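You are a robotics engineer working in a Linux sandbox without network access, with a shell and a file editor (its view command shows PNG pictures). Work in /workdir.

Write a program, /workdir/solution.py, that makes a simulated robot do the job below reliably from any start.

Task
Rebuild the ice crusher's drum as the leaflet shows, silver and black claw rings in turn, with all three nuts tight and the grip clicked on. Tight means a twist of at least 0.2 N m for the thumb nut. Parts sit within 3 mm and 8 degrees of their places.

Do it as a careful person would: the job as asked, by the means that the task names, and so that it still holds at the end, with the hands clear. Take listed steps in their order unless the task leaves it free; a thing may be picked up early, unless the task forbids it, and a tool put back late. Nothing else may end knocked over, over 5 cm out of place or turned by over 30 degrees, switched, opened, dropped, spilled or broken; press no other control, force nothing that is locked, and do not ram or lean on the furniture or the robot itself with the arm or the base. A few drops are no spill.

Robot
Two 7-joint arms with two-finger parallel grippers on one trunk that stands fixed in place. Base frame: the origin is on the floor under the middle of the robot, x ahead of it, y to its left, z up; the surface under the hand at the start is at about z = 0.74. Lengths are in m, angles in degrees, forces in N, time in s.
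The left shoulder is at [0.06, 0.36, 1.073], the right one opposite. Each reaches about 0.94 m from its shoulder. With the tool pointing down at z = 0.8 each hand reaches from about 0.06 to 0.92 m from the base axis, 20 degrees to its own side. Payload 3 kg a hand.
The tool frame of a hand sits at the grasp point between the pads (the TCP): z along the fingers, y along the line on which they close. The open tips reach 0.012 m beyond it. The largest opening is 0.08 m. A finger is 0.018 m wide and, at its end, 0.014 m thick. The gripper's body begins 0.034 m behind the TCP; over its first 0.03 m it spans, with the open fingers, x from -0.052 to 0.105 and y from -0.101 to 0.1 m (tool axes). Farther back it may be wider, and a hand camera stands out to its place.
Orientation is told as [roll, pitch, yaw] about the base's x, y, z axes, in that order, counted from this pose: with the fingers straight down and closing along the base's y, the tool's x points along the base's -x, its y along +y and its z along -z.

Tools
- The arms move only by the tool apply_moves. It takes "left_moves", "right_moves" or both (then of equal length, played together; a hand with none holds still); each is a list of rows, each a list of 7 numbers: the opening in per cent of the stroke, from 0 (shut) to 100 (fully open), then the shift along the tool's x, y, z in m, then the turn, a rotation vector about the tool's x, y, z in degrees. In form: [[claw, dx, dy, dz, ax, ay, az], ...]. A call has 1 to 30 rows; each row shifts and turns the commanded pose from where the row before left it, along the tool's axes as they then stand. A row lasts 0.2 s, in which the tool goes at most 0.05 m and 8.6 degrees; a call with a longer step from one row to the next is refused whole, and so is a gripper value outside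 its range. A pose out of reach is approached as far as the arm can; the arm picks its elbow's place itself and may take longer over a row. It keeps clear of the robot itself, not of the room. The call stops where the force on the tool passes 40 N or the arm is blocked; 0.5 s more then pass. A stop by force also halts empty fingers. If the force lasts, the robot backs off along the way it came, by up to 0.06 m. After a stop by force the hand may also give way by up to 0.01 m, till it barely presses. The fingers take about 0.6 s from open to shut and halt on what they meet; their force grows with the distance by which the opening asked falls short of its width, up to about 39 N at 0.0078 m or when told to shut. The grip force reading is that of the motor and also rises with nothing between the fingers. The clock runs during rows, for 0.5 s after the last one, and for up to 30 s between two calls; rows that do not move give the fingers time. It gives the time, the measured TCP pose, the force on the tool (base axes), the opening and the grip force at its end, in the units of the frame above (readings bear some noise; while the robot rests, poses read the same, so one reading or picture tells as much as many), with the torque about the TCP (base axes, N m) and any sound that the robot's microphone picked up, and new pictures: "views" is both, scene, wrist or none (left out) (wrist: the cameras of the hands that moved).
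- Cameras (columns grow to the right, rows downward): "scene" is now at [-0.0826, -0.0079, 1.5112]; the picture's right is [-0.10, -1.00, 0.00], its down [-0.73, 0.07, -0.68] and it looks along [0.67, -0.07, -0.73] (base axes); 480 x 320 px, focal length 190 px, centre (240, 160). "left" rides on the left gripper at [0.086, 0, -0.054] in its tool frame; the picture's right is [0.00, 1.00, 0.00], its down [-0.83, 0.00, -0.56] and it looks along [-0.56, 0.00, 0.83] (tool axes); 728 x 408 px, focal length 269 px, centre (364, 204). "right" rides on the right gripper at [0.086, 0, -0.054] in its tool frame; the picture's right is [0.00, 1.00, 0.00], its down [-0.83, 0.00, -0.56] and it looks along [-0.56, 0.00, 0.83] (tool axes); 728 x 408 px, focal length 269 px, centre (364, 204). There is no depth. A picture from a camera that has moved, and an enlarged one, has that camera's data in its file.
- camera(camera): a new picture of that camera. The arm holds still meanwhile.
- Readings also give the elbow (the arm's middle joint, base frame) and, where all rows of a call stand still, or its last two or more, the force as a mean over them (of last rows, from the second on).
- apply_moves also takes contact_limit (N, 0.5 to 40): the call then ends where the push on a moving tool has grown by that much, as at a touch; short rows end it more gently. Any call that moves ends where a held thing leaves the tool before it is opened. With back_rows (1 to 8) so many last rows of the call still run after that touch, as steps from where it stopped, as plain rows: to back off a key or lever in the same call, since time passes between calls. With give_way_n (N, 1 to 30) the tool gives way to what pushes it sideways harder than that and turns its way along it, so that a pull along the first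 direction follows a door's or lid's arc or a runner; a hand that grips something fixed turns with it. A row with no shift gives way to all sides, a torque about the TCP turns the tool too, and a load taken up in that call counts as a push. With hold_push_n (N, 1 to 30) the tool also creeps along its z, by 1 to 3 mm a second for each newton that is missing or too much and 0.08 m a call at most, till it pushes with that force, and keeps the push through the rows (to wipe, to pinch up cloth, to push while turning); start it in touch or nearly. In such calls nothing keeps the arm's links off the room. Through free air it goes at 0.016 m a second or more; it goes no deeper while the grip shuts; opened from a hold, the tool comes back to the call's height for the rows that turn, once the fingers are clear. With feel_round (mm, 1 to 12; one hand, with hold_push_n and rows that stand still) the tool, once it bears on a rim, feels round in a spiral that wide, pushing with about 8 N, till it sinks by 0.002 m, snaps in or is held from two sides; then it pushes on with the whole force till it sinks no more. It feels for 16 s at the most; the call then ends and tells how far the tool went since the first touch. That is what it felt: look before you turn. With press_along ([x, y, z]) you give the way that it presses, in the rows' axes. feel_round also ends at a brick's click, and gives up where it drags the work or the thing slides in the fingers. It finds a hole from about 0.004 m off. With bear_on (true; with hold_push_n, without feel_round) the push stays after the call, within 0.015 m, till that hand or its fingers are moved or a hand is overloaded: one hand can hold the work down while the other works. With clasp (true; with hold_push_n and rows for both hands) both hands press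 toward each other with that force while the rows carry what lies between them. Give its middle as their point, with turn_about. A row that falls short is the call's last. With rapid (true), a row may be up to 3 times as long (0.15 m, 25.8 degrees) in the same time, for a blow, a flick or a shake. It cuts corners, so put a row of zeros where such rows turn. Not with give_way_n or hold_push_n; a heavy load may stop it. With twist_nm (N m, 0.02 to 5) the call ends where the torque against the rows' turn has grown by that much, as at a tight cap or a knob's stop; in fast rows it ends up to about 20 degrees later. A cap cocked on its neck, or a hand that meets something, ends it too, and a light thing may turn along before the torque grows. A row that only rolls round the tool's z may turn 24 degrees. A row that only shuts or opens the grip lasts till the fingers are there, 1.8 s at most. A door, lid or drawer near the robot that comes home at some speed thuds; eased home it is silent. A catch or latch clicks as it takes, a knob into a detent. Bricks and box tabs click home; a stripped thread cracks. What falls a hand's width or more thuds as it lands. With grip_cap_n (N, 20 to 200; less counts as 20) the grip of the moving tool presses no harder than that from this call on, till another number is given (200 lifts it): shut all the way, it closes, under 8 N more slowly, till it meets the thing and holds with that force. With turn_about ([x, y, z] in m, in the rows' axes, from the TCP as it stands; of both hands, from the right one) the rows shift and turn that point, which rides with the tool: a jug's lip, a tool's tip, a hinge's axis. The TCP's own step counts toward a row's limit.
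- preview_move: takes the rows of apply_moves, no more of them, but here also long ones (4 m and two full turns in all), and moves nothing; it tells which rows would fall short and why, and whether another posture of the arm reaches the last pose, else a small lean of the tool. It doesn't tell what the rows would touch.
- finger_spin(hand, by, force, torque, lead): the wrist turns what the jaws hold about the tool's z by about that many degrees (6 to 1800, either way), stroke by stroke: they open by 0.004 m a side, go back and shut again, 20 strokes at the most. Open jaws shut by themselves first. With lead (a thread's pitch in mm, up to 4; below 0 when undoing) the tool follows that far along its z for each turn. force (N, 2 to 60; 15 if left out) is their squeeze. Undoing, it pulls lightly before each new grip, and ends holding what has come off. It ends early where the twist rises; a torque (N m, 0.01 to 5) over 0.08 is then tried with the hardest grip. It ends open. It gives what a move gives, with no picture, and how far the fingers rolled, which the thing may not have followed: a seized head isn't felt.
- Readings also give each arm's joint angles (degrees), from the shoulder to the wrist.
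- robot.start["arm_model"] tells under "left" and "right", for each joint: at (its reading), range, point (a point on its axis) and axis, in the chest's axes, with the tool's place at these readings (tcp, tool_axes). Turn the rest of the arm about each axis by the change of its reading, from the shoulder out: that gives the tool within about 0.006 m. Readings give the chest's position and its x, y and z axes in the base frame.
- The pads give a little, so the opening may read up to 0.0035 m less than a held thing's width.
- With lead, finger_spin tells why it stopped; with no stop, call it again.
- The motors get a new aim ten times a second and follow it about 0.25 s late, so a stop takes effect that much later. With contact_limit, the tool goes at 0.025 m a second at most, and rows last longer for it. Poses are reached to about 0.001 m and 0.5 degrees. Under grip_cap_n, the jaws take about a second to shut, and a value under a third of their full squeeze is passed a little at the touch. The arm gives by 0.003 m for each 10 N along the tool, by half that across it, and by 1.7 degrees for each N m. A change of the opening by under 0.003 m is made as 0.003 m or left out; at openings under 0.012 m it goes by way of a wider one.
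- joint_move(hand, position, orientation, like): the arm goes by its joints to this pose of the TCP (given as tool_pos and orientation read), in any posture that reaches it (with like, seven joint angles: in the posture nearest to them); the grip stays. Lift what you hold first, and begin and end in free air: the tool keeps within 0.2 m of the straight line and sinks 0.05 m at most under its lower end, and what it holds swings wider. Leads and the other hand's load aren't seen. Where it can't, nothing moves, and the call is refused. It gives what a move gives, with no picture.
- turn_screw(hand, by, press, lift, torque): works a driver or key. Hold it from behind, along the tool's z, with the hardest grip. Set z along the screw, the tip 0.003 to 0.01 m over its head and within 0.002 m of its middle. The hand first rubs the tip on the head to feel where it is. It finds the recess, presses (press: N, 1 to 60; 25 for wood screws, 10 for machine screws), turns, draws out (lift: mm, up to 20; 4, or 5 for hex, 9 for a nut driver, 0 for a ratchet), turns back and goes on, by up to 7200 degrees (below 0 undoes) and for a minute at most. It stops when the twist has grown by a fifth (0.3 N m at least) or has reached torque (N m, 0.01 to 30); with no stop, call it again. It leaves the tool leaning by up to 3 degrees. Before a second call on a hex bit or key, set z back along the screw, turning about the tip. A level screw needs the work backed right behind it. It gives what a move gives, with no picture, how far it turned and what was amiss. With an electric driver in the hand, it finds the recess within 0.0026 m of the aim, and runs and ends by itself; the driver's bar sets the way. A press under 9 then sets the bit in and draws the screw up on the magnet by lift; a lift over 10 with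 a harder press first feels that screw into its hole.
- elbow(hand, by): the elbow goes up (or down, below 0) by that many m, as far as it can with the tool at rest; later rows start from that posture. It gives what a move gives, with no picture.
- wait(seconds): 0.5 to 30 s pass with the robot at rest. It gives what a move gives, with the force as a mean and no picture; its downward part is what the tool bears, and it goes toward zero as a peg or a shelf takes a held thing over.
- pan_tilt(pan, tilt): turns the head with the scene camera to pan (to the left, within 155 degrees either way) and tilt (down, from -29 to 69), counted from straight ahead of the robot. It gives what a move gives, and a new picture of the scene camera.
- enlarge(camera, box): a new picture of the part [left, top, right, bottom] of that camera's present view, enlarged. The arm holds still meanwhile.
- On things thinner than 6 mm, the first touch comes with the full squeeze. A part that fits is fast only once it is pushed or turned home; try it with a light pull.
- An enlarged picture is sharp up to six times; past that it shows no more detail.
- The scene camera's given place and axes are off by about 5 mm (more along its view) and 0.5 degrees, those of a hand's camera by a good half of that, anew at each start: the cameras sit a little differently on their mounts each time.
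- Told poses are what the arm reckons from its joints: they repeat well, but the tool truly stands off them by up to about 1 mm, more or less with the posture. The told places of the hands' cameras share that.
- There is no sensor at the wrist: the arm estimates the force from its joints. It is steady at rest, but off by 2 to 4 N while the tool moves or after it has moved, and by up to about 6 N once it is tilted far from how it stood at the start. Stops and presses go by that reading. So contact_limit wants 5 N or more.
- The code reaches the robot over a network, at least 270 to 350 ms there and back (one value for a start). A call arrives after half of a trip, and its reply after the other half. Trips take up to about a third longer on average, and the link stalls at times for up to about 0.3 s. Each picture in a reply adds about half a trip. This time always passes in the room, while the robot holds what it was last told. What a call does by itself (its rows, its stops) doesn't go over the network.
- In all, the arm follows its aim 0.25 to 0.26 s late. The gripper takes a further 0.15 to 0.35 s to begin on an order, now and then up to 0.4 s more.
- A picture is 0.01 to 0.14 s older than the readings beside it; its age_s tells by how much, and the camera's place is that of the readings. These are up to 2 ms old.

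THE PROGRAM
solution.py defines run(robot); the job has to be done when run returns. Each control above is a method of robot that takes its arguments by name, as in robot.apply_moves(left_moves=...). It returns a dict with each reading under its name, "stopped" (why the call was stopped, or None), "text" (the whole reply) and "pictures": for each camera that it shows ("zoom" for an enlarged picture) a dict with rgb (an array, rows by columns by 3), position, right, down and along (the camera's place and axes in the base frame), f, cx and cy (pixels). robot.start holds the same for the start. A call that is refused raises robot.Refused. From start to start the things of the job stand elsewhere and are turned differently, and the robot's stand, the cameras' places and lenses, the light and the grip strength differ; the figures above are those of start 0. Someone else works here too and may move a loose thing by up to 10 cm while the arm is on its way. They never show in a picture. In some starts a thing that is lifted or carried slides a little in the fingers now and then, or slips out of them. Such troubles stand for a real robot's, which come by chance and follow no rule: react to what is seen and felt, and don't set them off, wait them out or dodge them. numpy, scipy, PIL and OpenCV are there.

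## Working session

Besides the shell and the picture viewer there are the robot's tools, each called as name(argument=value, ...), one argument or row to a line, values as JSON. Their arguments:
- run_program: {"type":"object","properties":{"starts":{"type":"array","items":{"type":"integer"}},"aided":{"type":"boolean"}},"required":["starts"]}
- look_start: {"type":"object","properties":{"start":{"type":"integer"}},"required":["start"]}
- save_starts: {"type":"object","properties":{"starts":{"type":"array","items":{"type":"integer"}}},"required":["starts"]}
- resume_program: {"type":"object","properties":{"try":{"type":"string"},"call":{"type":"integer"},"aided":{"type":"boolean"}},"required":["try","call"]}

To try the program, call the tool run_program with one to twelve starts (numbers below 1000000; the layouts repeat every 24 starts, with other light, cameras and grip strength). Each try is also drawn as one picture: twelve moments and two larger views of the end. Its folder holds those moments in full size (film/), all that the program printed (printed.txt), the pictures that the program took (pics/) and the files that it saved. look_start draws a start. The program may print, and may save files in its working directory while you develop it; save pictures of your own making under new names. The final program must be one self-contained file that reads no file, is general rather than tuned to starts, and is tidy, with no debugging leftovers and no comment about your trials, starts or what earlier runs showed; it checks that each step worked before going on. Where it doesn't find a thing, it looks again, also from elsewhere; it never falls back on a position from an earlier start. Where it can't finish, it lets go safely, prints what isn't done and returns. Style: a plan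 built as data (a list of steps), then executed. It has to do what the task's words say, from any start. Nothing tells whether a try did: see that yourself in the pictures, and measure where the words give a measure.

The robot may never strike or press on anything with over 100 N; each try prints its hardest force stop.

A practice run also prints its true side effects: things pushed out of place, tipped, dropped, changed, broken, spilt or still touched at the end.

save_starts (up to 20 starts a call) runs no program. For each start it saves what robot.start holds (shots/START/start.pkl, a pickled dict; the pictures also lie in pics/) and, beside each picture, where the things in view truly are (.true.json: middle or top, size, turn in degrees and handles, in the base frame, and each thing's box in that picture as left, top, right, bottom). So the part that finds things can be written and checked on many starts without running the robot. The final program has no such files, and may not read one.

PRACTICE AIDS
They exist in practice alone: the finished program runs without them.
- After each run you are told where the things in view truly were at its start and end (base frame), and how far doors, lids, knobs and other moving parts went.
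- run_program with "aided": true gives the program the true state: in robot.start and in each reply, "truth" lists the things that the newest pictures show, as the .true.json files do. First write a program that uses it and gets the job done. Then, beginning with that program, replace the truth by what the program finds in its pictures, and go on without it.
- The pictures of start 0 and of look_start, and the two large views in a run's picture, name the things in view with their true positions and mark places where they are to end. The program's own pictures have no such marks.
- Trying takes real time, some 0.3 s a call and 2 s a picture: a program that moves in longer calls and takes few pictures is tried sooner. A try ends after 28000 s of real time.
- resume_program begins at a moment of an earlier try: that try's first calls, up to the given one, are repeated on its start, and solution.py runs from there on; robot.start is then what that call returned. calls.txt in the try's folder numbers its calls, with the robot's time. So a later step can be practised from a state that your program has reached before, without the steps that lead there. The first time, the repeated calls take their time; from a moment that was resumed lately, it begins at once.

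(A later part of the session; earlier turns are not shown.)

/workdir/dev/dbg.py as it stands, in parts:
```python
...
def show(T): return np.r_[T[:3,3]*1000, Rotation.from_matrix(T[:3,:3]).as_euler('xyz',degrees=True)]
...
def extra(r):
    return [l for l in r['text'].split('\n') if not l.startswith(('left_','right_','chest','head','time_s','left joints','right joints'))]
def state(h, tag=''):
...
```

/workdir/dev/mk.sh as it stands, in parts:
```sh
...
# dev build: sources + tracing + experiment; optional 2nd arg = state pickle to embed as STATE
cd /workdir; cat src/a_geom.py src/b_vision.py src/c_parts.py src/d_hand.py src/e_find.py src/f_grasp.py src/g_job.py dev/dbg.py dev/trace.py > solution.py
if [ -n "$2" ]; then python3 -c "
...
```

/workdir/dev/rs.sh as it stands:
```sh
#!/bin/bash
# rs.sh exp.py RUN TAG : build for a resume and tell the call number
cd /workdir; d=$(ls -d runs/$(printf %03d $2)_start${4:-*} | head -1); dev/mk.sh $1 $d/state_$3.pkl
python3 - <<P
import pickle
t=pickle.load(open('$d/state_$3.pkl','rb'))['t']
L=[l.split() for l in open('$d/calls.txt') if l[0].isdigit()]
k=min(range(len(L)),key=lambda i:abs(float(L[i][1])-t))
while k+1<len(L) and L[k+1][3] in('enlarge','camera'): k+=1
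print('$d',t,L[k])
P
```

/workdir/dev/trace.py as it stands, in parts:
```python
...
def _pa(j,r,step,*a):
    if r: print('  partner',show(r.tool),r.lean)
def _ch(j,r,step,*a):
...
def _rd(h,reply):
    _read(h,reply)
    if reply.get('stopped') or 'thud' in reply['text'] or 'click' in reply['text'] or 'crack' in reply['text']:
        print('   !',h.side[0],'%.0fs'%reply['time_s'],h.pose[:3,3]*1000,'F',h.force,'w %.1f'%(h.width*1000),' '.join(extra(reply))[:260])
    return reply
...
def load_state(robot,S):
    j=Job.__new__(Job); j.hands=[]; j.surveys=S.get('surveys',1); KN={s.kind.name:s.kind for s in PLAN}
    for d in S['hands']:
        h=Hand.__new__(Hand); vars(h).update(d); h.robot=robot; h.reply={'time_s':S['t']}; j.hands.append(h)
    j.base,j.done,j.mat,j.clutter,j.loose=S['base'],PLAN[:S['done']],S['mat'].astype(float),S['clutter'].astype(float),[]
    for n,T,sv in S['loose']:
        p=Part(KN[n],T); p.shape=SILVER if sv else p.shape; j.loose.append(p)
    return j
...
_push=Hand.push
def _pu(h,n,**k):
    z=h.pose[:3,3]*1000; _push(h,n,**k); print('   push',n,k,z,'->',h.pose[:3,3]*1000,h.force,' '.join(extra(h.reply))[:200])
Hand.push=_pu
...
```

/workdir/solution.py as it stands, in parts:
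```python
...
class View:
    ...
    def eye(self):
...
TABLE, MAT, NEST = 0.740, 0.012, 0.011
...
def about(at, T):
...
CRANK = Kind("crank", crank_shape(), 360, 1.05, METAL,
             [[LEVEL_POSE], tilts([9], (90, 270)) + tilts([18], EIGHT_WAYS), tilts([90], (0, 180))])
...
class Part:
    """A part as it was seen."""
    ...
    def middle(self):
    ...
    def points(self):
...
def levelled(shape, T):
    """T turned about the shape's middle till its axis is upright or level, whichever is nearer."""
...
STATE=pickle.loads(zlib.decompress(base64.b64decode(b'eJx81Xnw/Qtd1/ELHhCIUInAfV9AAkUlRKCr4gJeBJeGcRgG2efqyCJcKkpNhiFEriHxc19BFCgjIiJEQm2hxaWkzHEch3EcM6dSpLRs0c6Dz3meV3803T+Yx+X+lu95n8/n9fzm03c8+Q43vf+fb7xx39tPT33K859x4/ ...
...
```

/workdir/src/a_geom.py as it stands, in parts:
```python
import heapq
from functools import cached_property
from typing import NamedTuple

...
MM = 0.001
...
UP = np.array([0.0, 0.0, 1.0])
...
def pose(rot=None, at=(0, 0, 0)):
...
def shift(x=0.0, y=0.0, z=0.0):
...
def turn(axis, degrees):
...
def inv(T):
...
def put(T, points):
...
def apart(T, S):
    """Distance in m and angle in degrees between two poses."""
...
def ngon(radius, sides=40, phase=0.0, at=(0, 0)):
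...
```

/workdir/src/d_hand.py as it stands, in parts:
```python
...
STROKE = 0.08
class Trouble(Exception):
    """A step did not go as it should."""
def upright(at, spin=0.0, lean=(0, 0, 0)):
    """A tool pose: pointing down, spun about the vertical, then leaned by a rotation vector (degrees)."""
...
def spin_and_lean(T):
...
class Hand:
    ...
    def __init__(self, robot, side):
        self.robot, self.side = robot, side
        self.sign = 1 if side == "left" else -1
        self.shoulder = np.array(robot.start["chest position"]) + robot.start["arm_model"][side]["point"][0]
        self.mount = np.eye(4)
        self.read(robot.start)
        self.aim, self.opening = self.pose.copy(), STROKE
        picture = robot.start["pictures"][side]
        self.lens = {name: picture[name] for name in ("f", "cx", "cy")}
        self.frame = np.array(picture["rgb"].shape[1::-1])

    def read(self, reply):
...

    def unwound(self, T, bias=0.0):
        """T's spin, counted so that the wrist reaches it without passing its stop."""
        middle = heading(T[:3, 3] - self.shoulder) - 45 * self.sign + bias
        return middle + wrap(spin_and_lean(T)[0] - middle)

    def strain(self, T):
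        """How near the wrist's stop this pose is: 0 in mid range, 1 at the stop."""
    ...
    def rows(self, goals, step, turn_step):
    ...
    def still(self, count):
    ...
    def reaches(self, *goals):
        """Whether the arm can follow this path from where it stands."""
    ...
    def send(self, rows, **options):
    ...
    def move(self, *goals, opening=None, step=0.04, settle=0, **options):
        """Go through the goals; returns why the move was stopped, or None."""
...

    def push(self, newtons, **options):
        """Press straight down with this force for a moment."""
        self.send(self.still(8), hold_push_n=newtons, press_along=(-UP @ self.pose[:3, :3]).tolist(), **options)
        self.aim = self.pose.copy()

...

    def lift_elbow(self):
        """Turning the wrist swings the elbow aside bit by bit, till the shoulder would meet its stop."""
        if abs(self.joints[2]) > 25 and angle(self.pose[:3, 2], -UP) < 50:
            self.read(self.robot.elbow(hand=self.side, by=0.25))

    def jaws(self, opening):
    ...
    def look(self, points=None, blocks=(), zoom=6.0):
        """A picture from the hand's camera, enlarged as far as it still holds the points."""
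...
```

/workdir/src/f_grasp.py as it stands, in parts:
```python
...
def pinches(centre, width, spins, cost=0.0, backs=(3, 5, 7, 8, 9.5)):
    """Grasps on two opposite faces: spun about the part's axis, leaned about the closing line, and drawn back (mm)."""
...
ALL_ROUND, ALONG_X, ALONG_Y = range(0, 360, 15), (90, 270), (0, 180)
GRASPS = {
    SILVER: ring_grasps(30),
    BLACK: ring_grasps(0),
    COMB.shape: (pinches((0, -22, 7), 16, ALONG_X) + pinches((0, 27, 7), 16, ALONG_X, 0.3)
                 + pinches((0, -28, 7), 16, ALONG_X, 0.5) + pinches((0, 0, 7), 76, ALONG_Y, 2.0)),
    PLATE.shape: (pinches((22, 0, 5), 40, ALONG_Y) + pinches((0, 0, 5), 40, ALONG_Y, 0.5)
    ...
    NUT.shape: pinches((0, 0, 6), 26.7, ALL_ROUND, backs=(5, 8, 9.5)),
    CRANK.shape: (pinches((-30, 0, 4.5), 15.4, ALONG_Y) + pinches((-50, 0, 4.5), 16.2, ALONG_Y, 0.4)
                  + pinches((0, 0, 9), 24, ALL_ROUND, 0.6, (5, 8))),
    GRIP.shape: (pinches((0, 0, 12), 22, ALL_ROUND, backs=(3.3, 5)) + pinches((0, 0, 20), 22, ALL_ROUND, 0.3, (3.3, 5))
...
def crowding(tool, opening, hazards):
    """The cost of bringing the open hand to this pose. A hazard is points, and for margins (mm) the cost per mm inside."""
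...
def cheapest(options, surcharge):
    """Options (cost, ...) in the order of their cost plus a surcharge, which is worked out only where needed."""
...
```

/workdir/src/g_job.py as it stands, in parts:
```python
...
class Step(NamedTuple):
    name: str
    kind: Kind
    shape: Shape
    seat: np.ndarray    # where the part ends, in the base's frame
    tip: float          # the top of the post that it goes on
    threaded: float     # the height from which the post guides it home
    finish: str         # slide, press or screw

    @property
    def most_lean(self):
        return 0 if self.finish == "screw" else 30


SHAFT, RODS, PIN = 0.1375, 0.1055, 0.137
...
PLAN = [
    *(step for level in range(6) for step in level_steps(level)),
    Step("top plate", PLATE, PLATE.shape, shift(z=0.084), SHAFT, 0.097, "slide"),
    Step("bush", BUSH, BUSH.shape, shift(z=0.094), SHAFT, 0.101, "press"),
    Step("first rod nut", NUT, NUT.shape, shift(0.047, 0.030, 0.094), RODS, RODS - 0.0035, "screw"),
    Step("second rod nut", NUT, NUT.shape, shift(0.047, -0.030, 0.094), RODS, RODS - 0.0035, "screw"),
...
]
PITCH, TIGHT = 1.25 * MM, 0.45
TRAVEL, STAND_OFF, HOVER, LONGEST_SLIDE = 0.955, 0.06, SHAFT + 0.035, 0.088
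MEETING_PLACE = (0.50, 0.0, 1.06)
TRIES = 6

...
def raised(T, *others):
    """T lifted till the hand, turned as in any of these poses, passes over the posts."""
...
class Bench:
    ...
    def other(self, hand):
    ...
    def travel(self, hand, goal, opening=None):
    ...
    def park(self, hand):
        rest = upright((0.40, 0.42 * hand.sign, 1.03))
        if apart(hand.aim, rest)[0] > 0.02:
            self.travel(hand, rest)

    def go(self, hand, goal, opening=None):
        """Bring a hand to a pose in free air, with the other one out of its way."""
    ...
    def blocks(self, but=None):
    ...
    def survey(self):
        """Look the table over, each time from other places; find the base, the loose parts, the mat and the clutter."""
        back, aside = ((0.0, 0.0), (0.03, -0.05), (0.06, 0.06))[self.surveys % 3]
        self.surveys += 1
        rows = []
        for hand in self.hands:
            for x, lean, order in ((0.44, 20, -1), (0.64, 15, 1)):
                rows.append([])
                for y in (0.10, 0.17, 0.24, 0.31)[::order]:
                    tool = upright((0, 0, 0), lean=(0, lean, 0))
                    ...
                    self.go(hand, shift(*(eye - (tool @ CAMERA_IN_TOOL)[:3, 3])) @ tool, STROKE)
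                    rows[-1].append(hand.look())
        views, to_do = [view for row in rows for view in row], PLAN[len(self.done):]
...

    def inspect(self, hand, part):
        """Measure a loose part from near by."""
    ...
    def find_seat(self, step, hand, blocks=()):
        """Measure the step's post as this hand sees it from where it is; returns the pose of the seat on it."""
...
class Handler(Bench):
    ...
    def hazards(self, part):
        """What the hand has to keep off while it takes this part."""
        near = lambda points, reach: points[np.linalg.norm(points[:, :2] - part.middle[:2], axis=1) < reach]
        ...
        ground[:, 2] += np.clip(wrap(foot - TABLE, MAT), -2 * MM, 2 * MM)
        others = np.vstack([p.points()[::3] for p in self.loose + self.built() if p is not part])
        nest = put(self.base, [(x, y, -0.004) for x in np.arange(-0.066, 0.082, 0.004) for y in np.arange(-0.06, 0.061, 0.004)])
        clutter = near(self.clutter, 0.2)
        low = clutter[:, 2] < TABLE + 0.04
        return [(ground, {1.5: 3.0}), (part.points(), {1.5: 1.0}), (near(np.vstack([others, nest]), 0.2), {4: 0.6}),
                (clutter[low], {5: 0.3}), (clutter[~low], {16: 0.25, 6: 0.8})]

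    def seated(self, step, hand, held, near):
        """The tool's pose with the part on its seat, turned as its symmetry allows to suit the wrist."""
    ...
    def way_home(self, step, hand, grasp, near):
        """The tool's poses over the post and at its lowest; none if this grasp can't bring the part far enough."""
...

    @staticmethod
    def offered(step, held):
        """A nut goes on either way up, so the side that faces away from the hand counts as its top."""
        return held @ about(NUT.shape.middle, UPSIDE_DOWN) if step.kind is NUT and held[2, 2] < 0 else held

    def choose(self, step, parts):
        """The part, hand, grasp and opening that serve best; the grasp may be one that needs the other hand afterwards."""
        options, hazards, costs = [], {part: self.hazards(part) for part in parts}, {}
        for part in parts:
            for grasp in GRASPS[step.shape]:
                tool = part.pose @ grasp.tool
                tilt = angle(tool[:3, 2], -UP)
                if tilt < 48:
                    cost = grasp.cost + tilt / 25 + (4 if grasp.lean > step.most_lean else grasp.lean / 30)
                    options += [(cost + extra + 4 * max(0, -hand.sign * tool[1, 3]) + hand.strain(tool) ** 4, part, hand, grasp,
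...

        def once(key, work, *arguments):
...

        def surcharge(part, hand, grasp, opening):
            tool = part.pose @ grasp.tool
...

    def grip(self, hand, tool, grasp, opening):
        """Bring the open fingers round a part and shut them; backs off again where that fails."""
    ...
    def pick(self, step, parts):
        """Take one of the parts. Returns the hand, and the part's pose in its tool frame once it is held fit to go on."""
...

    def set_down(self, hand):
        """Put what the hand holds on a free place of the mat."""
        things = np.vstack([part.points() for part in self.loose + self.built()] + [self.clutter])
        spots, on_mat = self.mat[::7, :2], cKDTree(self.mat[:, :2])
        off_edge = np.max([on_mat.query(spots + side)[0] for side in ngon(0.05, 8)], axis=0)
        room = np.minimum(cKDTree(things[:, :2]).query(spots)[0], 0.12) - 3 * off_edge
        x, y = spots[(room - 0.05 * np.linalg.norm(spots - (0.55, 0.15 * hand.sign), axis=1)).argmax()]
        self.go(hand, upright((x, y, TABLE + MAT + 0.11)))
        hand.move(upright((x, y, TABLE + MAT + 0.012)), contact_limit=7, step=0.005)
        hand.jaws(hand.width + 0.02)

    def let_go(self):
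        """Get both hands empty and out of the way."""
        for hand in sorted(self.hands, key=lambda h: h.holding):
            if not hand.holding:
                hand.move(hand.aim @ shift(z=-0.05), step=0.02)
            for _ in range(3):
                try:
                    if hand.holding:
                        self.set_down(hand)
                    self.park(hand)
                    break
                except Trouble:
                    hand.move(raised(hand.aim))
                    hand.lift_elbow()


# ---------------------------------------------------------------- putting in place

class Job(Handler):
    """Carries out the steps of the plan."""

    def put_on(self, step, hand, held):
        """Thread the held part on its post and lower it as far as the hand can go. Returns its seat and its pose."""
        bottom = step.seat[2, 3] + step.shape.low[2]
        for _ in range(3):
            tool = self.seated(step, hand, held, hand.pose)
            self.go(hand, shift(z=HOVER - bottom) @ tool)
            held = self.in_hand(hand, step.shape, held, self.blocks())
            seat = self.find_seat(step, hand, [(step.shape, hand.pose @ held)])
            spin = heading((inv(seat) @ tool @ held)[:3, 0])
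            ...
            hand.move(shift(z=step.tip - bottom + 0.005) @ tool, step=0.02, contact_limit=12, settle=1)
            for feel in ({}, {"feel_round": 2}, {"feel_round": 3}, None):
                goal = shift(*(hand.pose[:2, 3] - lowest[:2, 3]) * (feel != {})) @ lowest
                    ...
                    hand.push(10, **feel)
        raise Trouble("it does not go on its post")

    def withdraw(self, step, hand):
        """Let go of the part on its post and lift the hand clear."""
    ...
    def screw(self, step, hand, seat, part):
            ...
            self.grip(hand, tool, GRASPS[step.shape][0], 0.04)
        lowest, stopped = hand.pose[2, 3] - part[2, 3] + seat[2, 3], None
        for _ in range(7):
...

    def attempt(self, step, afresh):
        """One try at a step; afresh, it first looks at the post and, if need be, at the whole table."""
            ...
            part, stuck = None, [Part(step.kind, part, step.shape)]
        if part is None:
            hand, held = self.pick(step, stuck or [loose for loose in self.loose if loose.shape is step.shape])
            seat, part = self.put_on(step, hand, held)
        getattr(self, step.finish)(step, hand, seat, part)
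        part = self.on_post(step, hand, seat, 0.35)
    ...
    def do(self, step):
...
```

```bash
cd /workdir; cat > dev/p.sh <<'E'
#!/bin/bash
# p.sh RUN START : compact print of a run's log
sed -e 's/stopped in row [0-9]* ([a-z]* hand): the force on the tool changed by as much as was asked; the commanded pose now lies on the row.s line, as far along as the tool got/TOUCH/' -e 's/  */ /g' /workdir/runs/$(printf %03d $1)_start$2/printed.txt | cut -c1-${3:-220}
E
chmod +x dev/p.sh; dev/p.sh 17 4
```

```text
490s bush: right at [469.14 -86.41 759.97] spin 74 [-0.04 -0.23] in part [ 0. 0. 11.5] lean 0 open 40 crowd 0.0
 inspect 0.92 [468.83 -87.89 748.78 0.19 0.16 -2.17] 
 inhand 0.93 [ 0.49 1.18 0.19 -0.15 -0.47 0.55] w 26.9
 base 0.69 [707.66 -36.6 765.13 -0.19 0.05 -89.93]
 ! short r 513s [708. -36.7 875.9 0.5 -0.1 75.2] goal [707.73 -37.67 873.18 0.58 0.02 75.01] [ 13. 45.4 17.5 82. -14.6 55.1 -41.1] 
 on post at 99.8
 ! r 525s [708.3 -36.2 885.6] F [ 0.2 -0.2 2. ] w 16.0 TOUCH
 ! r 527s [708.7 -36.1 884.6] F [1.7 0.1 3.6] w 16.4 TOUCH
 ! r 530s [710.3 -35.6 884.8] F [ 0.6 -0.2 5.7] w 16.0 stops so far: 1, the hardest at 46 N stopped in row 9 (right hand): the force on the tool passed its limit at 46 N (the readings are from after the stop); the comman
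 check 0.96 [ 0.4 0.57 0.58 0.16 0.26 -0.79]
532s first rod nut: right at [ 563.09 -199.76 766.2 ] spin 64 [-0. 0.11] in part [ 0. 0. 14.] lean 0 open 39 crowd 0.0
 inspect 0.72 [ 562.62 -200.74 751.51 0.05 0.33 5.64] 
 inhand 0.83 [ 0.48 1.36 0.41 -0.03 -0.06 -0.5 ] w 26.1
 base 0.81 [707.6 -36.77 765.34 -0.15 0.04 -89.94]
 ! r 554s [736.9 -84.5 878.8] F [-0.5 0.5 0.8] w 26.1 stops so far: 1, the hardest at 46 N TOUCH
 on post at 101.2
 spin 619s [738.2 -82.5 874.9] [-0.05, -0.01, -0.11] stops so far: 1, the hardest at 46 N fingers rolled: 1050.0 strokes: 7
 spin 680s [738. -82.1 872.1] [-0.08, -0.03, -0.11] stops so far: 1, the hardest at 46 N fingers rolled: 900.0 strokes: 6
 spin 751s [739.3 -82.5 872.9] [-0.04, 0.02, -0.12] stops so far: 1, the hardest at 46 N fingers rolled: 668.0 strokes: 7
 spin 812s [738.2 -82.6 873.4] [-0.04, 0.07, -0.14] stops so far: 1, the hardest at 46 N fingers rolled: 710.0 strokes: 8
 ! r 857s [738.4 -82.6 873. ] F [-0.9 -0.3 0.4] w 40.6 stops so far: 1, the hardest at 46 N fingers rolled: 241.0 strokes: 5 stopped: the twist at the wrist rose to the torque asked for
 spin 857s [738.4 -82.6 873. ] [-0.13, -0.04, -0.2] stops so far: 1, the hardest at 46 N fingers rolled: 241.0 strokes: 5 stopped: the twist at the wrist rose to the torque asked for
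 check 0.77 [ 0.6 0.37 -1. -1.1 0.15 -0.34]
859s second rod nut: right at [ 583.96 -143.94 765.97] spin 64 [0.11 0.09] in part [ 0. 0. 14.] lean 0 open 39 crowd 0.0
 inspect 0.78 [ 584.24 -144.61 751.36 -0.23 -0.1 -0.24] 
 inhand 0.82 [0.56 0.68 0.8 0.27 0.46 0.1 ] w 26.1
 base 0.77 [708.23 -36.96 765.25 -0.19 0.08 -90.43]
 ! r 880s [677.9 -83.5 882. ] F [-1.7 -1.1 -1.2] w 26.1 stops so far: 1, the hardest at 46 N TOUCH
 push 10 {} [677.9 -83.5 882. ] -> [678. -83.6 879.9] [-4.3 -0.6 10.2] stops so far: 1, the hardest at 46 N
 ! r 884s [678. -83.6 879.8] F [ 0.1 -0.6 0.8] w 26.1 stops so far: 1, the hardest at 46 N TOUCH
 on post at 101.2
 spin 947s [678.4 -82.5 876.5] [-0.2, 0.07, -0.29] stops so far: 1, the hardest at 46 N fingers rolled: 1060.0 strokes: 7
 ! r 1019s [678.4 -83. 873. ] F [1.3 0.1 0.5] w 40.6 stops so far: 1, the hardest at 46 N fingers rolled: 800.0 strokes: 7 stopped: it turns too hard, or the strokes slip, at about 0.33 N m
 spin 1019s [678.4 -83. 873. ] [-0.03, 0.34, -0.16] stops so far: 1, the hardest at 46 N fingers rolled: 800.0 strokes: 7 stopped: it turns too hard, or the strokes slip, at about 0.33 N m
second rod nut: it has not come tight
 base 0.75 [708.12 -37.05 765.26 -0.15 0.02 -90.45]
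 check 0.80 [-0.06 0.29 -0.11 -0.06 0.51 -0.85]
 ! r 1107s [677.4 -83. 872.6] F [0.8 0. 1. ] w 40.6 stops so far: 1, the hardest at 46 N fingers rolled: 683.0 strokes: 8 stopped: the twist at the wrist rose to the torque asked for
 spin 1107s [677.4 -83. 872.6] [-0.15, 0.04, -0.2] stops so far: 1, the hardest at 46 N fingers rolled: 683.0 strokes: 8 stopped: the twist at the wrist rose to the torque asked for
 check 0.80 [ 0.18 -0.3 -0.42 -0.26 0.2 1.46]
1113s crank: left at [507.63 2.66 762.4 ] spin -134 [ 0.06 -18.19] in part [-30. 0. 14.] lean 0 open 27 crowd 0.0
 inspect 0.48 [ 488.91 -19.5 742.99 11.1 10.96 -131.75] 
 inhand 0.73 [-1.02 0.95 1.24 1.09 0.4 0.7 ] w 15.2
 base 0.86 [708.26 -36.16 765.79 -0.07 0.11 -90.54]
 ! l 1136s [708.4 -7.2 898.1] F [-0.2 1.3 -0.7] w 15.2 stops so far: 1, the hardest at 46 N TOUCH
 push 10 {} [708.4 -7.2 898.1] -> [708.9 -7. 897.2] [-2.3 4. 9. ] stops so far: 1, the hardest at 46 N
 ! l 1140s [708.9 -7. 897.1] F [0.1 1.7 0.9] w 15.2 stops so far: 1, the hardest at 46 N TOUCH
 ! l 1145s [707. -7. 896.5] F [ 2.3 0.5 -0.6] w 15.2 the left tool went since the first touch: [-0.002, 0.0, -0.0003] stops so far: 1, the hardest at 46 N stopped in row 8 (left hand): it sank and bears again, or is held
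 push 10 {'feel_round': 2} [708.9 -7. 897.1] -> [707. -7. 896.5] [ 2.3 0.5 -0.6] the left tool went since the first touch: [-0.002, 0.0, -0.0003] stops so far: 1, the hardest at 46 N stopped in row 8 (left hand): it sank
 ! l 1147s [707.1 -7.1 896.5] F [1.4 0.2 0.3] w 15.2 stops so far: 1, the hardest at 46 N TOUCH
 ! l 1151s [707.5 -7.1 896.3] F [-0.1 2.1 0.8] w 15.2 the left tool went since the first touch: [0.0004, 0.0, -0.0002] stops so far: 1, the hardest at 46 N stopped in row 8 (left hand): it sank and bears again, or is hel
 push 10 {'feel_round': 3} [707.1 -7.1 896.5] -> [707.5 -7.1 896.3] [-0.1 2.1 0.8] the left tool went since the first touch: [0.0004, 0.0, -0.0002] stops so far: 1, the hardest at 46 N stopped in row 8 (left hand): it sa
 ! l 1153s [707.5 -6.9 896.5] F [1.2 0.8 0.4] w 15.2 stops so far: 1, the hardest at 46 N TOUCH
 inhand 0.61 [ 1.38 -0.89 5.74 -1.64 -9.09 -0.34] w 15.2
 base 0.82 [707.99 -36.32 765.72 -0.02 0.04 -90.44]
 ! l 1161s [708.5 -8.1 898.9] F [ 0. 1.1 -1. ] w 15.2 stops so far: 1, the hardest at 46 N TOUCH
 push 10 {} [708.5 -8.1 898.9] -> [708.4 -7.5 895.9] [-2.9 3.9 10.3] stops so far: 1, the hardest at 46 N
 ! l 1164s [708.4 -7.6 895.8] F [-1.2 1. 0.2] w 15.2 stops so far: 1, the hardest at 46 N TOUCH
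 ! l 1170s [706.7 -7.8 895.6] F [ 3.4 -2. -1.5] w 15.2 the left tool went since the first touch: [-0.0016, 0.0001, -0.0001] stops so far: 1, the hardest at 46 N stopped in row 8 (left hand): it sank and bears again, or i
 push 10 {'feel_round': 2} [708.4 -7.6 895.8] -> [706.7 -7.8 895.6] [ 3.4 -2. -1.5] the left tool went since the first touch: [-0.0016, 0.0001, -0.0001] stops so far: 1, the hardest at 46 N stopped in row 8 (left hand): 
 ! l 1172s [706.8 -7.9 895.5] F [ 3.3 0.4 -0.7] w 15.2 stops so far: 1, the hardest at 46 N TOUCH
 ! l 1179s [708.7 -7.8 895. ] F [-2.1 1.1 2.1] w 15.2 the left tool went since the first touch: [0.0016, -0.0001, -0.0005] stops so far: 1, the hardest at 46 N stopped in row 8 (left hand): it sank and bears again, or is
 push 10 {'feel_round': 3} [706.8 -7.9 895.5] -> [708.7 -7.8 895. ] [-2.1 1.1 2.1] the left tool went since the first touch: [0.0016, -0.0001, -0.0005] stops so far: 1, the hardest at 46 N stopped in row 8 (left hand): i
 ! l 1180s [709. -7.9 894.9] F [-1.1 0.9 0.9] w 15.2 stops so far: 1, the hardest at 46 N TOUCH
 inhand 0.60 [ 0.79 0.27 5.93 1.32 -8.55 -0.51] w 15.2
 base 0.63 [708.39 -35.67 765.52 -0.06 -0.01 -90.84]
 on post at 108.5
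 check 0.60 [ 0.06 -0.19 1.9 2.01 -1.49 0.58]
1197s thumb nut: right at [ 679.08 -203.81 765.85] spin 59 [0.11 0.1 ] in part [ 0. 0. 14.] lean 0 open 39 crowd 0.0
 inspect 0.69 [ 678.95 -204.62 751.41 -0.04 0.44 -1.63] 
 inhand 0.82 [ 0.91 0.26 0.7 0.03 -0.24 0.62] w 25.7
 base 0.89 [707.48 -37.53 765.34 -0.27 0.01 -90.23]
 ! r 1216s [707.8 -36.7 910.8] F [0.6 1.7 0.8] w 25.7 stops so far: 1, the hardest at 46 N TOUCH
 on post at 132.4
 spin 1281s [708.1 -36.3 907.7] [-0.05, -0.1, -0.12] stops so far: 1, the hardest at 46 N fingers rolled: 1050.0 strokes: 7
 spin 1342s [708.3 -36.9 904.7] [-0.14, 0.08, -0.05] stops so far: 1, the hardest at 46 N fingers rolled: 890.0 strokes: 6
 spin 1403s [707.1 -36.5 903.1] [0.07, 0.1, -0.18] stops so far: 1, the hardest at 46 N fingers rolled: 486.0 strokes: 7
 ! r 1464s [707.1 -36.8 903.5] F [ 0.9 -1.1 0. ] w 40.2 stops so far: 1, the hardest at 46 N fingers rolled: 344.0 strokes: 8 stopped: the twist at the wrist rose to the torque asked for
 spin 1464s [707.1 -36.8 903.5] [0.02, 0.19, -0.12] stops so far: 1, the hardest at 46 N fingers rolled: 344.0 strokes: 8 stopped: the twist at the wrist rose to the torque asked for
 check 0.76 [-0.31 0.49 -1.2 0.24 -0.21 -0.69]
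 partner [ 0. 0. 36.5 -180. 0. -120. ] 0
 partner [ -3.25 -1.88 35.5 180. -30. 30. ] 30
 partner [ 0. 0. 36.5 -180. 0. -165. ] 0
 partner [ 0. 0. 36.5 180. 0. 15. ] 0
 partner [ 0. 0. 36.5 -180. 0. -120. ] 0
 partner [ 0. 0. 36.5 -180. 0. -165. ] 0
 partner [ 0. 0. 36.5 -180. 0. -165. ] 0
 partner [ -3.25 -1.88 35.5 180. -30. 30. ] 30
 partner [ 0. 0. 36.5 -180. 0. -165. ] 0
 partner [ -1.68 -0.97 36.24 180. 15. -150. ] 15
 partner [ 0. 0. 36.5 -180. 0. -165. ] 0
1546s grip: left at [762.96 55.26 766.25] spin -78 [-15.99 -2.94] in part [-1.25 4.67 10.71] lean 105 open 34 crowd 17.7
 inspect 0.73 [762.4 65.09 761.35 89.66 14.89 13.12] 
 ! l 1556s [763.1 58.7 781.2] F [-0.7 4.8 -1.2] w 34.3 stops so far: 1, the hardest at 46 N TOUCH
 ! l 1558s [764.4 59.1 777.2] F [-0.8 4.4 -0.5] w 34.3 stops so far: 1, the hardest at 46 N TOUCH
grip: the fingers did not get hold of the part
 base 0.56 [707.8 -36.78 765.71 0.16 -0.11 -90.56]
 base 0.77 [707.52 -36.49 873.13 -0.2 0.86 -92.51]
 check 0.15 [ 0.12 -0.29 2.45 -1.07 0.91 0.13]
survey 1618s [707.63 -36.66 765.72 0. 0. -90.56] 
grip: no grip for it is to be seen
 base 0.59 [708.02 -36.73 765.43 0.14 -0.05 -90.49]
 base 0.72 [707.52 -36.29 872.8 -1.34 0.94 -92.68]
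 check 0.16 [ 0.08 -0.28 1.9 -1.31 0.93 -0.19]
survey 1705s [707.87 -36.67 765.44 0. 0. -90.49] grip:-7
 partner [ 0. 0. 36.5 -180. 0. -165. ] 0
1705s grip: right at [767.27 51.4 766.8 ] spin 104 [17.91 3.42] in part [-1.87 7. 27.06] lean 105 open 34 crowd 22.7
 ! r 1740s [769.7 33.4 854.8] F [-1. 0.5 3.1] w 44.9 stops so far: 2, the hardest at 57 N stopped in row 21 (right hand): the force on the tool passed its limit at 57 N (the readings are from after the stop); the command
grip: the right hand was stopped on its way: stopped in row 21 (right hand): the force on the tool passed its limit at 57 N (the readings are from after the stop); the commanded pose is now the measured one
 base 0.57 [708. -36.62 765.49 0.2 0.01 -90.28]
 base 0.77 [707.55 -36.44 872.94 -0.38 0.8 -92.59]
 check 0.15 [-0.26 -0.04 0.9 -0.35 -0.37 0.29]
survey 1804s [707.79 -36.63 765.49 0. 0. -90.28] grip:0
 partner [ 0. 0. 36.5 180. 0. 30. ] 0
 partner [ 0. 0. 36.5 180. 0. -15. ] 0
 partner [ 0. 0. 36.5 180. 0. -15. ] 0
 partner [ 3.25 -1.88 35.5 180. -30. 150. ] 30
 partner [ 0. 0. 36.5 180. 0. -150. ] 0
 partner [ 0. 0. 36.5 180. 0. -15. ] 0
 partner [ 0. 0. 36.5 180. 0. -15. ] 0
 partner [ 1.68 -0.97 36.24 180. 15. -30. ] 15
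 partner [ 0. 0. 36.5 180. 0. -15. ] 0
 partner [ 3.25 -1.88 35.5 180. -30. 150. ] 30
 partner [ -1.94 0. 36.24 180. -15. -0. ] 15
 partner [ 0. 0. 36.5 180. 0. 165. ] 0
1888s grip: left at [764.59 55.01 766.75] spin -79 [-13.38 -12.89] in part [ 1.25 4.67 10.71] lean 105 open 29 crowd 21.7
 ! l 1892s [751.1 68.9 848.8] F [2.6 3.6 2. ] w 44.9 stops so far: 3, the hardest at 57 N stopped in row 18 (left hand): the force on the tool passed its limit at 48 N (the readings are from after the stop); the commande
grip: the left hand was stopped on its way: stopped in row 18 (left hand): the force on the tool passed its limit at 48 N (the readings are from after the stop); the commanded pose is now the measured one
 base 0.54 [707.52 -36.36 765.32 0.07 0.1 -90.07]
 base 0.76 [707.43 -36.22 872.8 -1.11 0.98 -92.76]
 check 0.16 [-0.01 0. 0.64 0.98 0.47 0.03]
survey 1949s [707.45 -36.47 765.31 0. 0. -90.07] 
grip: no grip for it is to be seen
 base 0.42 [707.55 -36.68 765.62 -0.01 -0.02 -90.27]
 base 0.76 [707.52 -36.61 873.14 -0.35 0.79 -92.69]
 check 0.16 [ 0.13 -0.34 2.68 0.55 0.03 -0.11]
survey 2035s [707.55 -36.65 765.62 0. 0. -90.27] grip:-1
 partner [ 3.75 0. 35.5 180. -30. 180. ] 30
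 partner [ 0. 0. 36.5 -180. 0. -165. ] 0
2035s grip: right at [767.24 51.17 766.82] spin 104 [17.41 3.11] in part [-1.87 7. 27.06] lean 105 open 34 crowd 22.6
 ! r 2074s [769.4 33.4 854.7] F [0.6 0.4 2.8] w 44.9 stops so far: 4, the hardest at 57 N stopped in row 21 (right hand): the force on the tool passed its limit at 54 N (the readings are from after the stop); the command
grip: the right hand was stopped on its way: stopped in row 21 (right hand): the force on the tool passed its limit at 54 N (the readings are from after the stop); the commanded pose is now the measured one
STOPPED the grip could not be put in place
```

```bash
cd /workdir
python3 - <<'E'
p='src/f_grasp.py'; s=open(p).read()
s=s.replace('''    CRANK.shape: (pinches((-30, 0, 4.5), 15.4, ALONG_Y) + pinches((-50, 0, 4.5), 16.2, ALONG_Y, 0.4)
                  + pinches((0, 0, 9), 24, ALL_ROUND, 0.6, (5, 8))),''','''    CRANK.shape: (pinches((0, 0, 9), 24, ALONG_Y, 0, (5, 8)) + pinches((0, 0, 9), 24, (30, 150, 210, 330), 0.5, (5, 8))
                  + pinches((-24, 0, 4.5), 15.3, ALONG_Y, 2.0) + pinches((-50, 0, 4.5), 16.2, ALONG_Y, 3.0)),''')
open(p,'w').write(s)
p='src/a_geom.py'; s=open(p).read()
s=s.replace("import heapq\n","import heapq\nimport re\n")
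open(p,'w').write(s)
p='src/d_hand.py'; s=open(p).read()
a=s.index('    def push(self'); b=s.index('    def lift_elbow')
s=s[:a]+'''    def push(self, newtons, *goals, **options):
        """Press straight down with this force, for a moment or while going slowly through the goals."""
        self.send(self.rows(goals, 1 * MM, 1.0) if goals else self.still(8), hold_push_n=newtons,
                  press_along=(-UP @ self.pose[:3, :3]).tolist(), **options)
        self.aim = self.pose.copy()

    def spin(self, degrees, pitch, torque):
        """Turn the nut between the fingers along its thread. Returns the twist that ended it, 0 for none."""
        reply = self.read(self.robot.finger_spin(hand=self.side, by=degrees, force=35, torque=torque,
                                                 lead=float(np.copysign(pitch / MM, degrees))))
        self.aim = self.pose.copy()
        self.opening = 0.0 if reply[self.side + "_finger_force"] > 10 else min(self.width, STROKE)
        stopped = reply["stopped"] or ""
        slip = re.search(r"at about ([0-9.]+) N m", stopped)
        if stopped and not slip and "twist" not in stopped and degrees > 0:
            raise Trouble(stopped)
        return float(slip[1]) if slip else torque if stopped else 0.0

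'''+s[b:]
s=s.replace('''        self.mount = np.eye(4)
        self.read(robot.start)''','''        self.rest, self.mount = upright((0.40, 0.42 * self.sign, 1.03)), np.eye(4)
        self.read(robot.start)''')
s=s.replace('''    def unwound(self, T, bias''','''    @property
    def parked(self):
        return apart(self.aim, self.rest)[0] < 0.02

    def unwound(self, T, bias''')
open(p,'w').write(s)

p='src/g_job.py'; s=open(p).read()
s=s.replace('''    finish: str         # slide, press or screw

    @property
    def most_lean(self):
        return 0 if self.finish == "screw" else 30
''','''    finish: str         # slide, press or screw; or aside, for a part that is only moved out of the way

    @property
    def most_lean(self):
        return {"screw": 0, "aside": 180}.get(self.finish, 30)
''')
s=s.replace("PITCH, TIGHT = 1.25 * MM, 0.45","PITCH, TIGHT, TIGHT_ENOUGH = 1.25 * MM, 0.32, 0.25")
s=s.replace('''        rest = upright((0.40, 0.42 * hand.sign, 1.03))
        if apart(hand.aim, rest)[0] > 0.02:
            self.travel(hand, rest)
''','''        if not hand.parked:
            self.travel(hand, hand.rest)
''')
s=s.replace("rows[-1].append(hand.look())","rows[-1].append(hand.look(blocks=self.blocks() if self.done else []))")
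s=s.replace('''        others = np.vstack([p.points()[::3] for p in self.loose + self.built() if p is not part])
''','''        others = np.vstack([np.zeros((0, 3))] + [p.points()[::3] for p in self.loose if p is not part])
        built = np.vstack([p.points()[::3] for p in self.built()])
''')
s=s.replace('''        return [(ground, {1.5: 3.0}), (part.points(), {1.5: 1.0}), (near(np.vstack([others, nest]), 0.2), {4: 0.6}),
                (clutter[low], {5: 0.3}), (clutter[~low], {16: 0.25, 6: 0.8})]''','''        return [(near(np.vstack([built, nest]), 0.25), {6: 0.4, 1: 10.0}), (clutter[~low], {16: 0.25, 6: 0.8, 0: 3.0}),
                (ground, {1.5: 3.0}), (part.points(), {1.5: 1.0}), (near(others, 0.2), {4: 0.6, 0: 1.0}), (clutter[low], {5: 0.3})]''')
s=s.replace('''        """What the hand has to keep off while it takes this part."""''','''        """What the hand has to keep off while it takes this part, the two tall sorts first."""''')
a=s.index('        def surcharge(part, hand'); b=s.index('    def grip(self')
s=s[:a]+'''        def squeeze(part, grasp, opening):
            tool = part.pose @ grasp.tool
            above = [shift(z=z) @ tool @ shift(z=-STAND_OFF) for z in (0.0, 0.04, 0.08)]
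            cost = crowding(tool, opening, hazards[part])
            return cost if cost > 30 else max(cost, *(crowding(T, max(opening, 0.045), hazards[part][:2]) for T in above))

        def surcharge(part, hand, grasp, opening):
            cost = once((part, id(grasp), opening), squeeze, part, grasp, opening)
            if grasp.lean > step.most_lean or step.finish == "aside" or cost > 30:
                return cost
            seat = self.seated(step, hand, inv(grasp.tool), part.pose @ grasp.tool)
            if step.seat[2, 3] + LONGEST_SLIDE < step.threaded:
                cost += once(id(grasp), self.release_height, seat, grasp.width + 0.006) > LONGEST_SLIDE
            return cost + 2 * hand.strain(seat) ** 6

        previews = 0
        for cost, part, hand, grasp, opening in cheapest(options, surcharge):
            if cost > 30 or previews > 80:
                break
            tool, held, serves, home = part.pose @ grasp.tool, self.offered(step, inv(grasp.tool)), True, []
            if grasp.lean > step.most_lean:
                serves = once(tuple(held[:3, 2:].round(4).flat), self.partner, step, self.other(hand), held, grasp.width)
            elif step.finish != "aside":
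                serves = home = self.way_home(step, hand, grasp, tool)
            if serves:
                self.park(self.other(hand))
                previews += 1
                if hand.reaches(raised(tool @ shift(z=-STAND_OFF)), tool, raised(tool), *home):
                    return part, hand, grasp, opening
        raise Trouble(f"there is no way to take the {step.kind.name}")

'''+s[b:]
s=s.replace("cost = grasp.cost + tilt / 25 + (4 if grasp.lean > step.most_lean else grasp.lean / 30)","cost = grasp.cost + tilt / 25 + (4 if grasp.lean > step.most_lean else min(grasp.lean, 30) / 30)")
a=s.index('    def set_down(self'); b=s.index('# ---------------------------------------------------------------- putting in place')
s=s[:a]+'''    def set_down(self, hand):
        """Put what the hand holds on a free place of the mat. Returns the tool's pose at letting go."""
        drum = [Part(step.kind, self.base @ step.seat) for step in PLAN]
        things = np.vstack([part.points()[::3] for part in self.loose + drum] + [self.clutter])
        spots, on_mat = self.mat[::7, :2], cKDTree(self.mat[:, :2])
        off_edge = np.max([on_mat.query(spots + side)[0] for side in ngon(0.05, 8)], axis=0)
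        room = np.minimum(cKDTree(things[:, :2]).query(spots)[0], 0.15) - 3 * off_edge
        x, y = spots[(room - 0.05 * np.linalg.norm(spots - (0.58, 0.15 * hand.sign), axis=1)).argmax()]
        self.go(hand, upright((x, y, TABLE + MAT + 0.07)))
        hand.move(upright((x, y, TABLE + MAT + 0.012)), contact_limit=7, step=0.003)
        tool = hand.pose
        hand.jaws(hand.width + 0.012)
        hand.move(shift(z=STAND_OFF) @ tool, step=0.02, settle=1)
        return tool

    def make_room(self, step):
        """Move those parts away that the hand could not get at under this step's part."""
        roof = cKDTree(Part(step.kind, self.base @ step.seat).points()[:, :2])
        for part in [p for p in self.loose if p.kind is not step.kind and roof.query(p.middle[:2])[0] < 0.11]:
            hand, held = self.pick(step._replace(kind=part.kind, shape=part.shape, finish="aside"), [part])
            part.pose = levelled(part.shape, self.set_down(hand) @ held)
            self.inspect(hand, part)
            self.loose.append(part)

    def let_go(self):
        """Get both hands empty and out of the way."""
        for hand in sorted(self.hands, key=lambda h: h.holding):
            if not hand.holding and not hand.parked:
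                hand.move(hand.aim @ shift(z=-0.05), step=0.02)
            for _ in range(3):
                try:
                    if hand.holding:
                        self.set_down(hand)
                    self.park(hand)
                    break
                except Trouble:
                    hand.move(raised(hand.aim))
                    hand.lift_elbow()


'''+s[b:]
a=s.index('            for feel in ({}, {"feel_round": 2}'); b=s.index('        raise Trouble("it does not go on its post")')
s=s[:a]+'''            hand.move(lowest, step=0.005, contact_limit=8, settle=1)
            for coax in (self.lean_on, self.wiggle, self.feel, None):
                if not hand.holding:
                    raise Trouble(f"the {step.kind.name} has left the fingers")
                if height() < step.threaded + 1 * MM:
                    return seat, hand.pose @ held
                if coax:
                    coax(hand, seat)
                    hand.move(shift(z=lowest[2, 3] - hand.pose[2, 3]) @ hand.pose, step=0.005, contact_limit=8, settle=1)
'''+s[b:]
s=s.replace('''    def put_on(self, step, hand, held):''','''    @staticmethod
    def lean_on(hand, seat):
        hand.push(10)

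    @staticmethod
    def wiggle(hand, seat):
        hand.push(8, *(about(seat[:3, 3], turn("z", a)) @ hand.aim for a in (4, -4, 0)), twist_nm=0.4)

    @staticmethod
    def feel(hand, seat):
        hand.push(10, feel_round=2)

    def put_on(self, step, hand, held):''')
a=s.index('        lowest, stopped = hand.pose[2, 3] - part'); b=s.index('    def attempt(self')
s=s[:a]+'''        lowest, twist = hand.pose[2, 3] - part[2, 3] + seat[2, 3], 0.0
        for _ in range(7):
            if twist < TIGHT_ENOUGH:
                twist = hand.spin(1800, PITCH, TIGHT)
        if twist and hand.pose[2, 3] > lowest + 3 * MM:
            hand.spin(-720, PITCH, 2 * TIGHT)
            raise Trouble("it binds on its thread")
        if twist < TIGHT_ENOUGH:
            raise Trouble("it has not come tight")
        self.withdraw(step, hand)

'''+s[b:]
s=s.replace('''        if part is None:
            hand, held = self.pick(''','''        if part is None:
            if step.kind is CRANK:
                self.make_room(step)
            hand, held = self.pick(''')
open(p,'w').write(s)
p='dev/trace.py'; s=open(p).read()
s=s.replace("h.robot=robot; h.reply","h.robot=robot; h.rest=upright((0.40, 0.42 * h.sign, 1.03)); h.reply")
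s=s.replace('''def _pu(h,n,**k):
    z=h.pose[:3,3]*1000; _push(h,n,**k)''','''def _pu(h,n,*a,**k):
    z=h.pose[:3,3]*1000; _push(h,n,*a,**k)''')
s=s.replace("    if r: print('  partner',show(r.tool),r.lean)","    pass")
s=s.replace("if reply.get('stopped') or","if reply.get('stopped') and 'fingers rolled' not in reply['text'] or")
open(p,'w').write(s)
p='dev/dbg.py'; s=open(p).read()
s=s.replace("('left_','right_','chest',","('stops so far','left_','right_','chest',")
open(p,'w').write(s)
E
cat > dev/e6.py <<'E'
def torque_test(job,step,angles):
    hand=job.hands[1]; seat=job.base@step.seat
    job.go(hand,upright(put(seat,(0,0,0.1)),30),0.04); seat=job.find_seat(step,hand)
    tool=upright(put(seat,(0,0,0.0145)),30); job.travel(hand,shift(z=0.05)@tool); job.grip(hand,tool,GRASPS[step.shape][0],0.04)
    o=[]
    for a in angles:
        hand.send([[0,0,0,0,0,0,a]]+hand.still(1)); o.append('%.1f:%.2f'%(spin_and_lean(hand.pose)[0],hand.reply['right_torque'][2]))
    print('TORQUE',*o); hand.aim=hand.pose.copy(); job.withdraw(step,hand)
def run(robot):
    job=load_state(robot,STATE)
    job.go(job.hands[1],upright((0.6,-0.1,1.0),30)); h=job.hands[1]; o=[]
    for a in (2,2,2,-2,-2,-2,2,2):
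        h.send([[50,0,0,0,0,0,a]]+h.still(1)); o.append('%.1f:%.2f'%(spin_and_lean(h.pose)[0],h.reply['right_torque'][2]))
    print('FREE',*o); h.aim=h.pose.copy()
    try:
        for step in PLAN[len(job.done):]: job.do(step)
    except Trouble as t: print('STOPPED',t)
    job.done=PLAN[:18]
    torque_test(job,PLAN[17],[-1]*8+[-2]*6+[2]*4+[4]*10)
    job.let_go()
E
sed -i 's/^TRIES = 6/TRIES = 6/' src/g_job.py; dev/rs.sh e6.py 17 16; echo "TRIES=2" >> solution.py
```

```text
runs/017_start4 1108.3 ['324', '1108.7', 's', 'enlarge']
```

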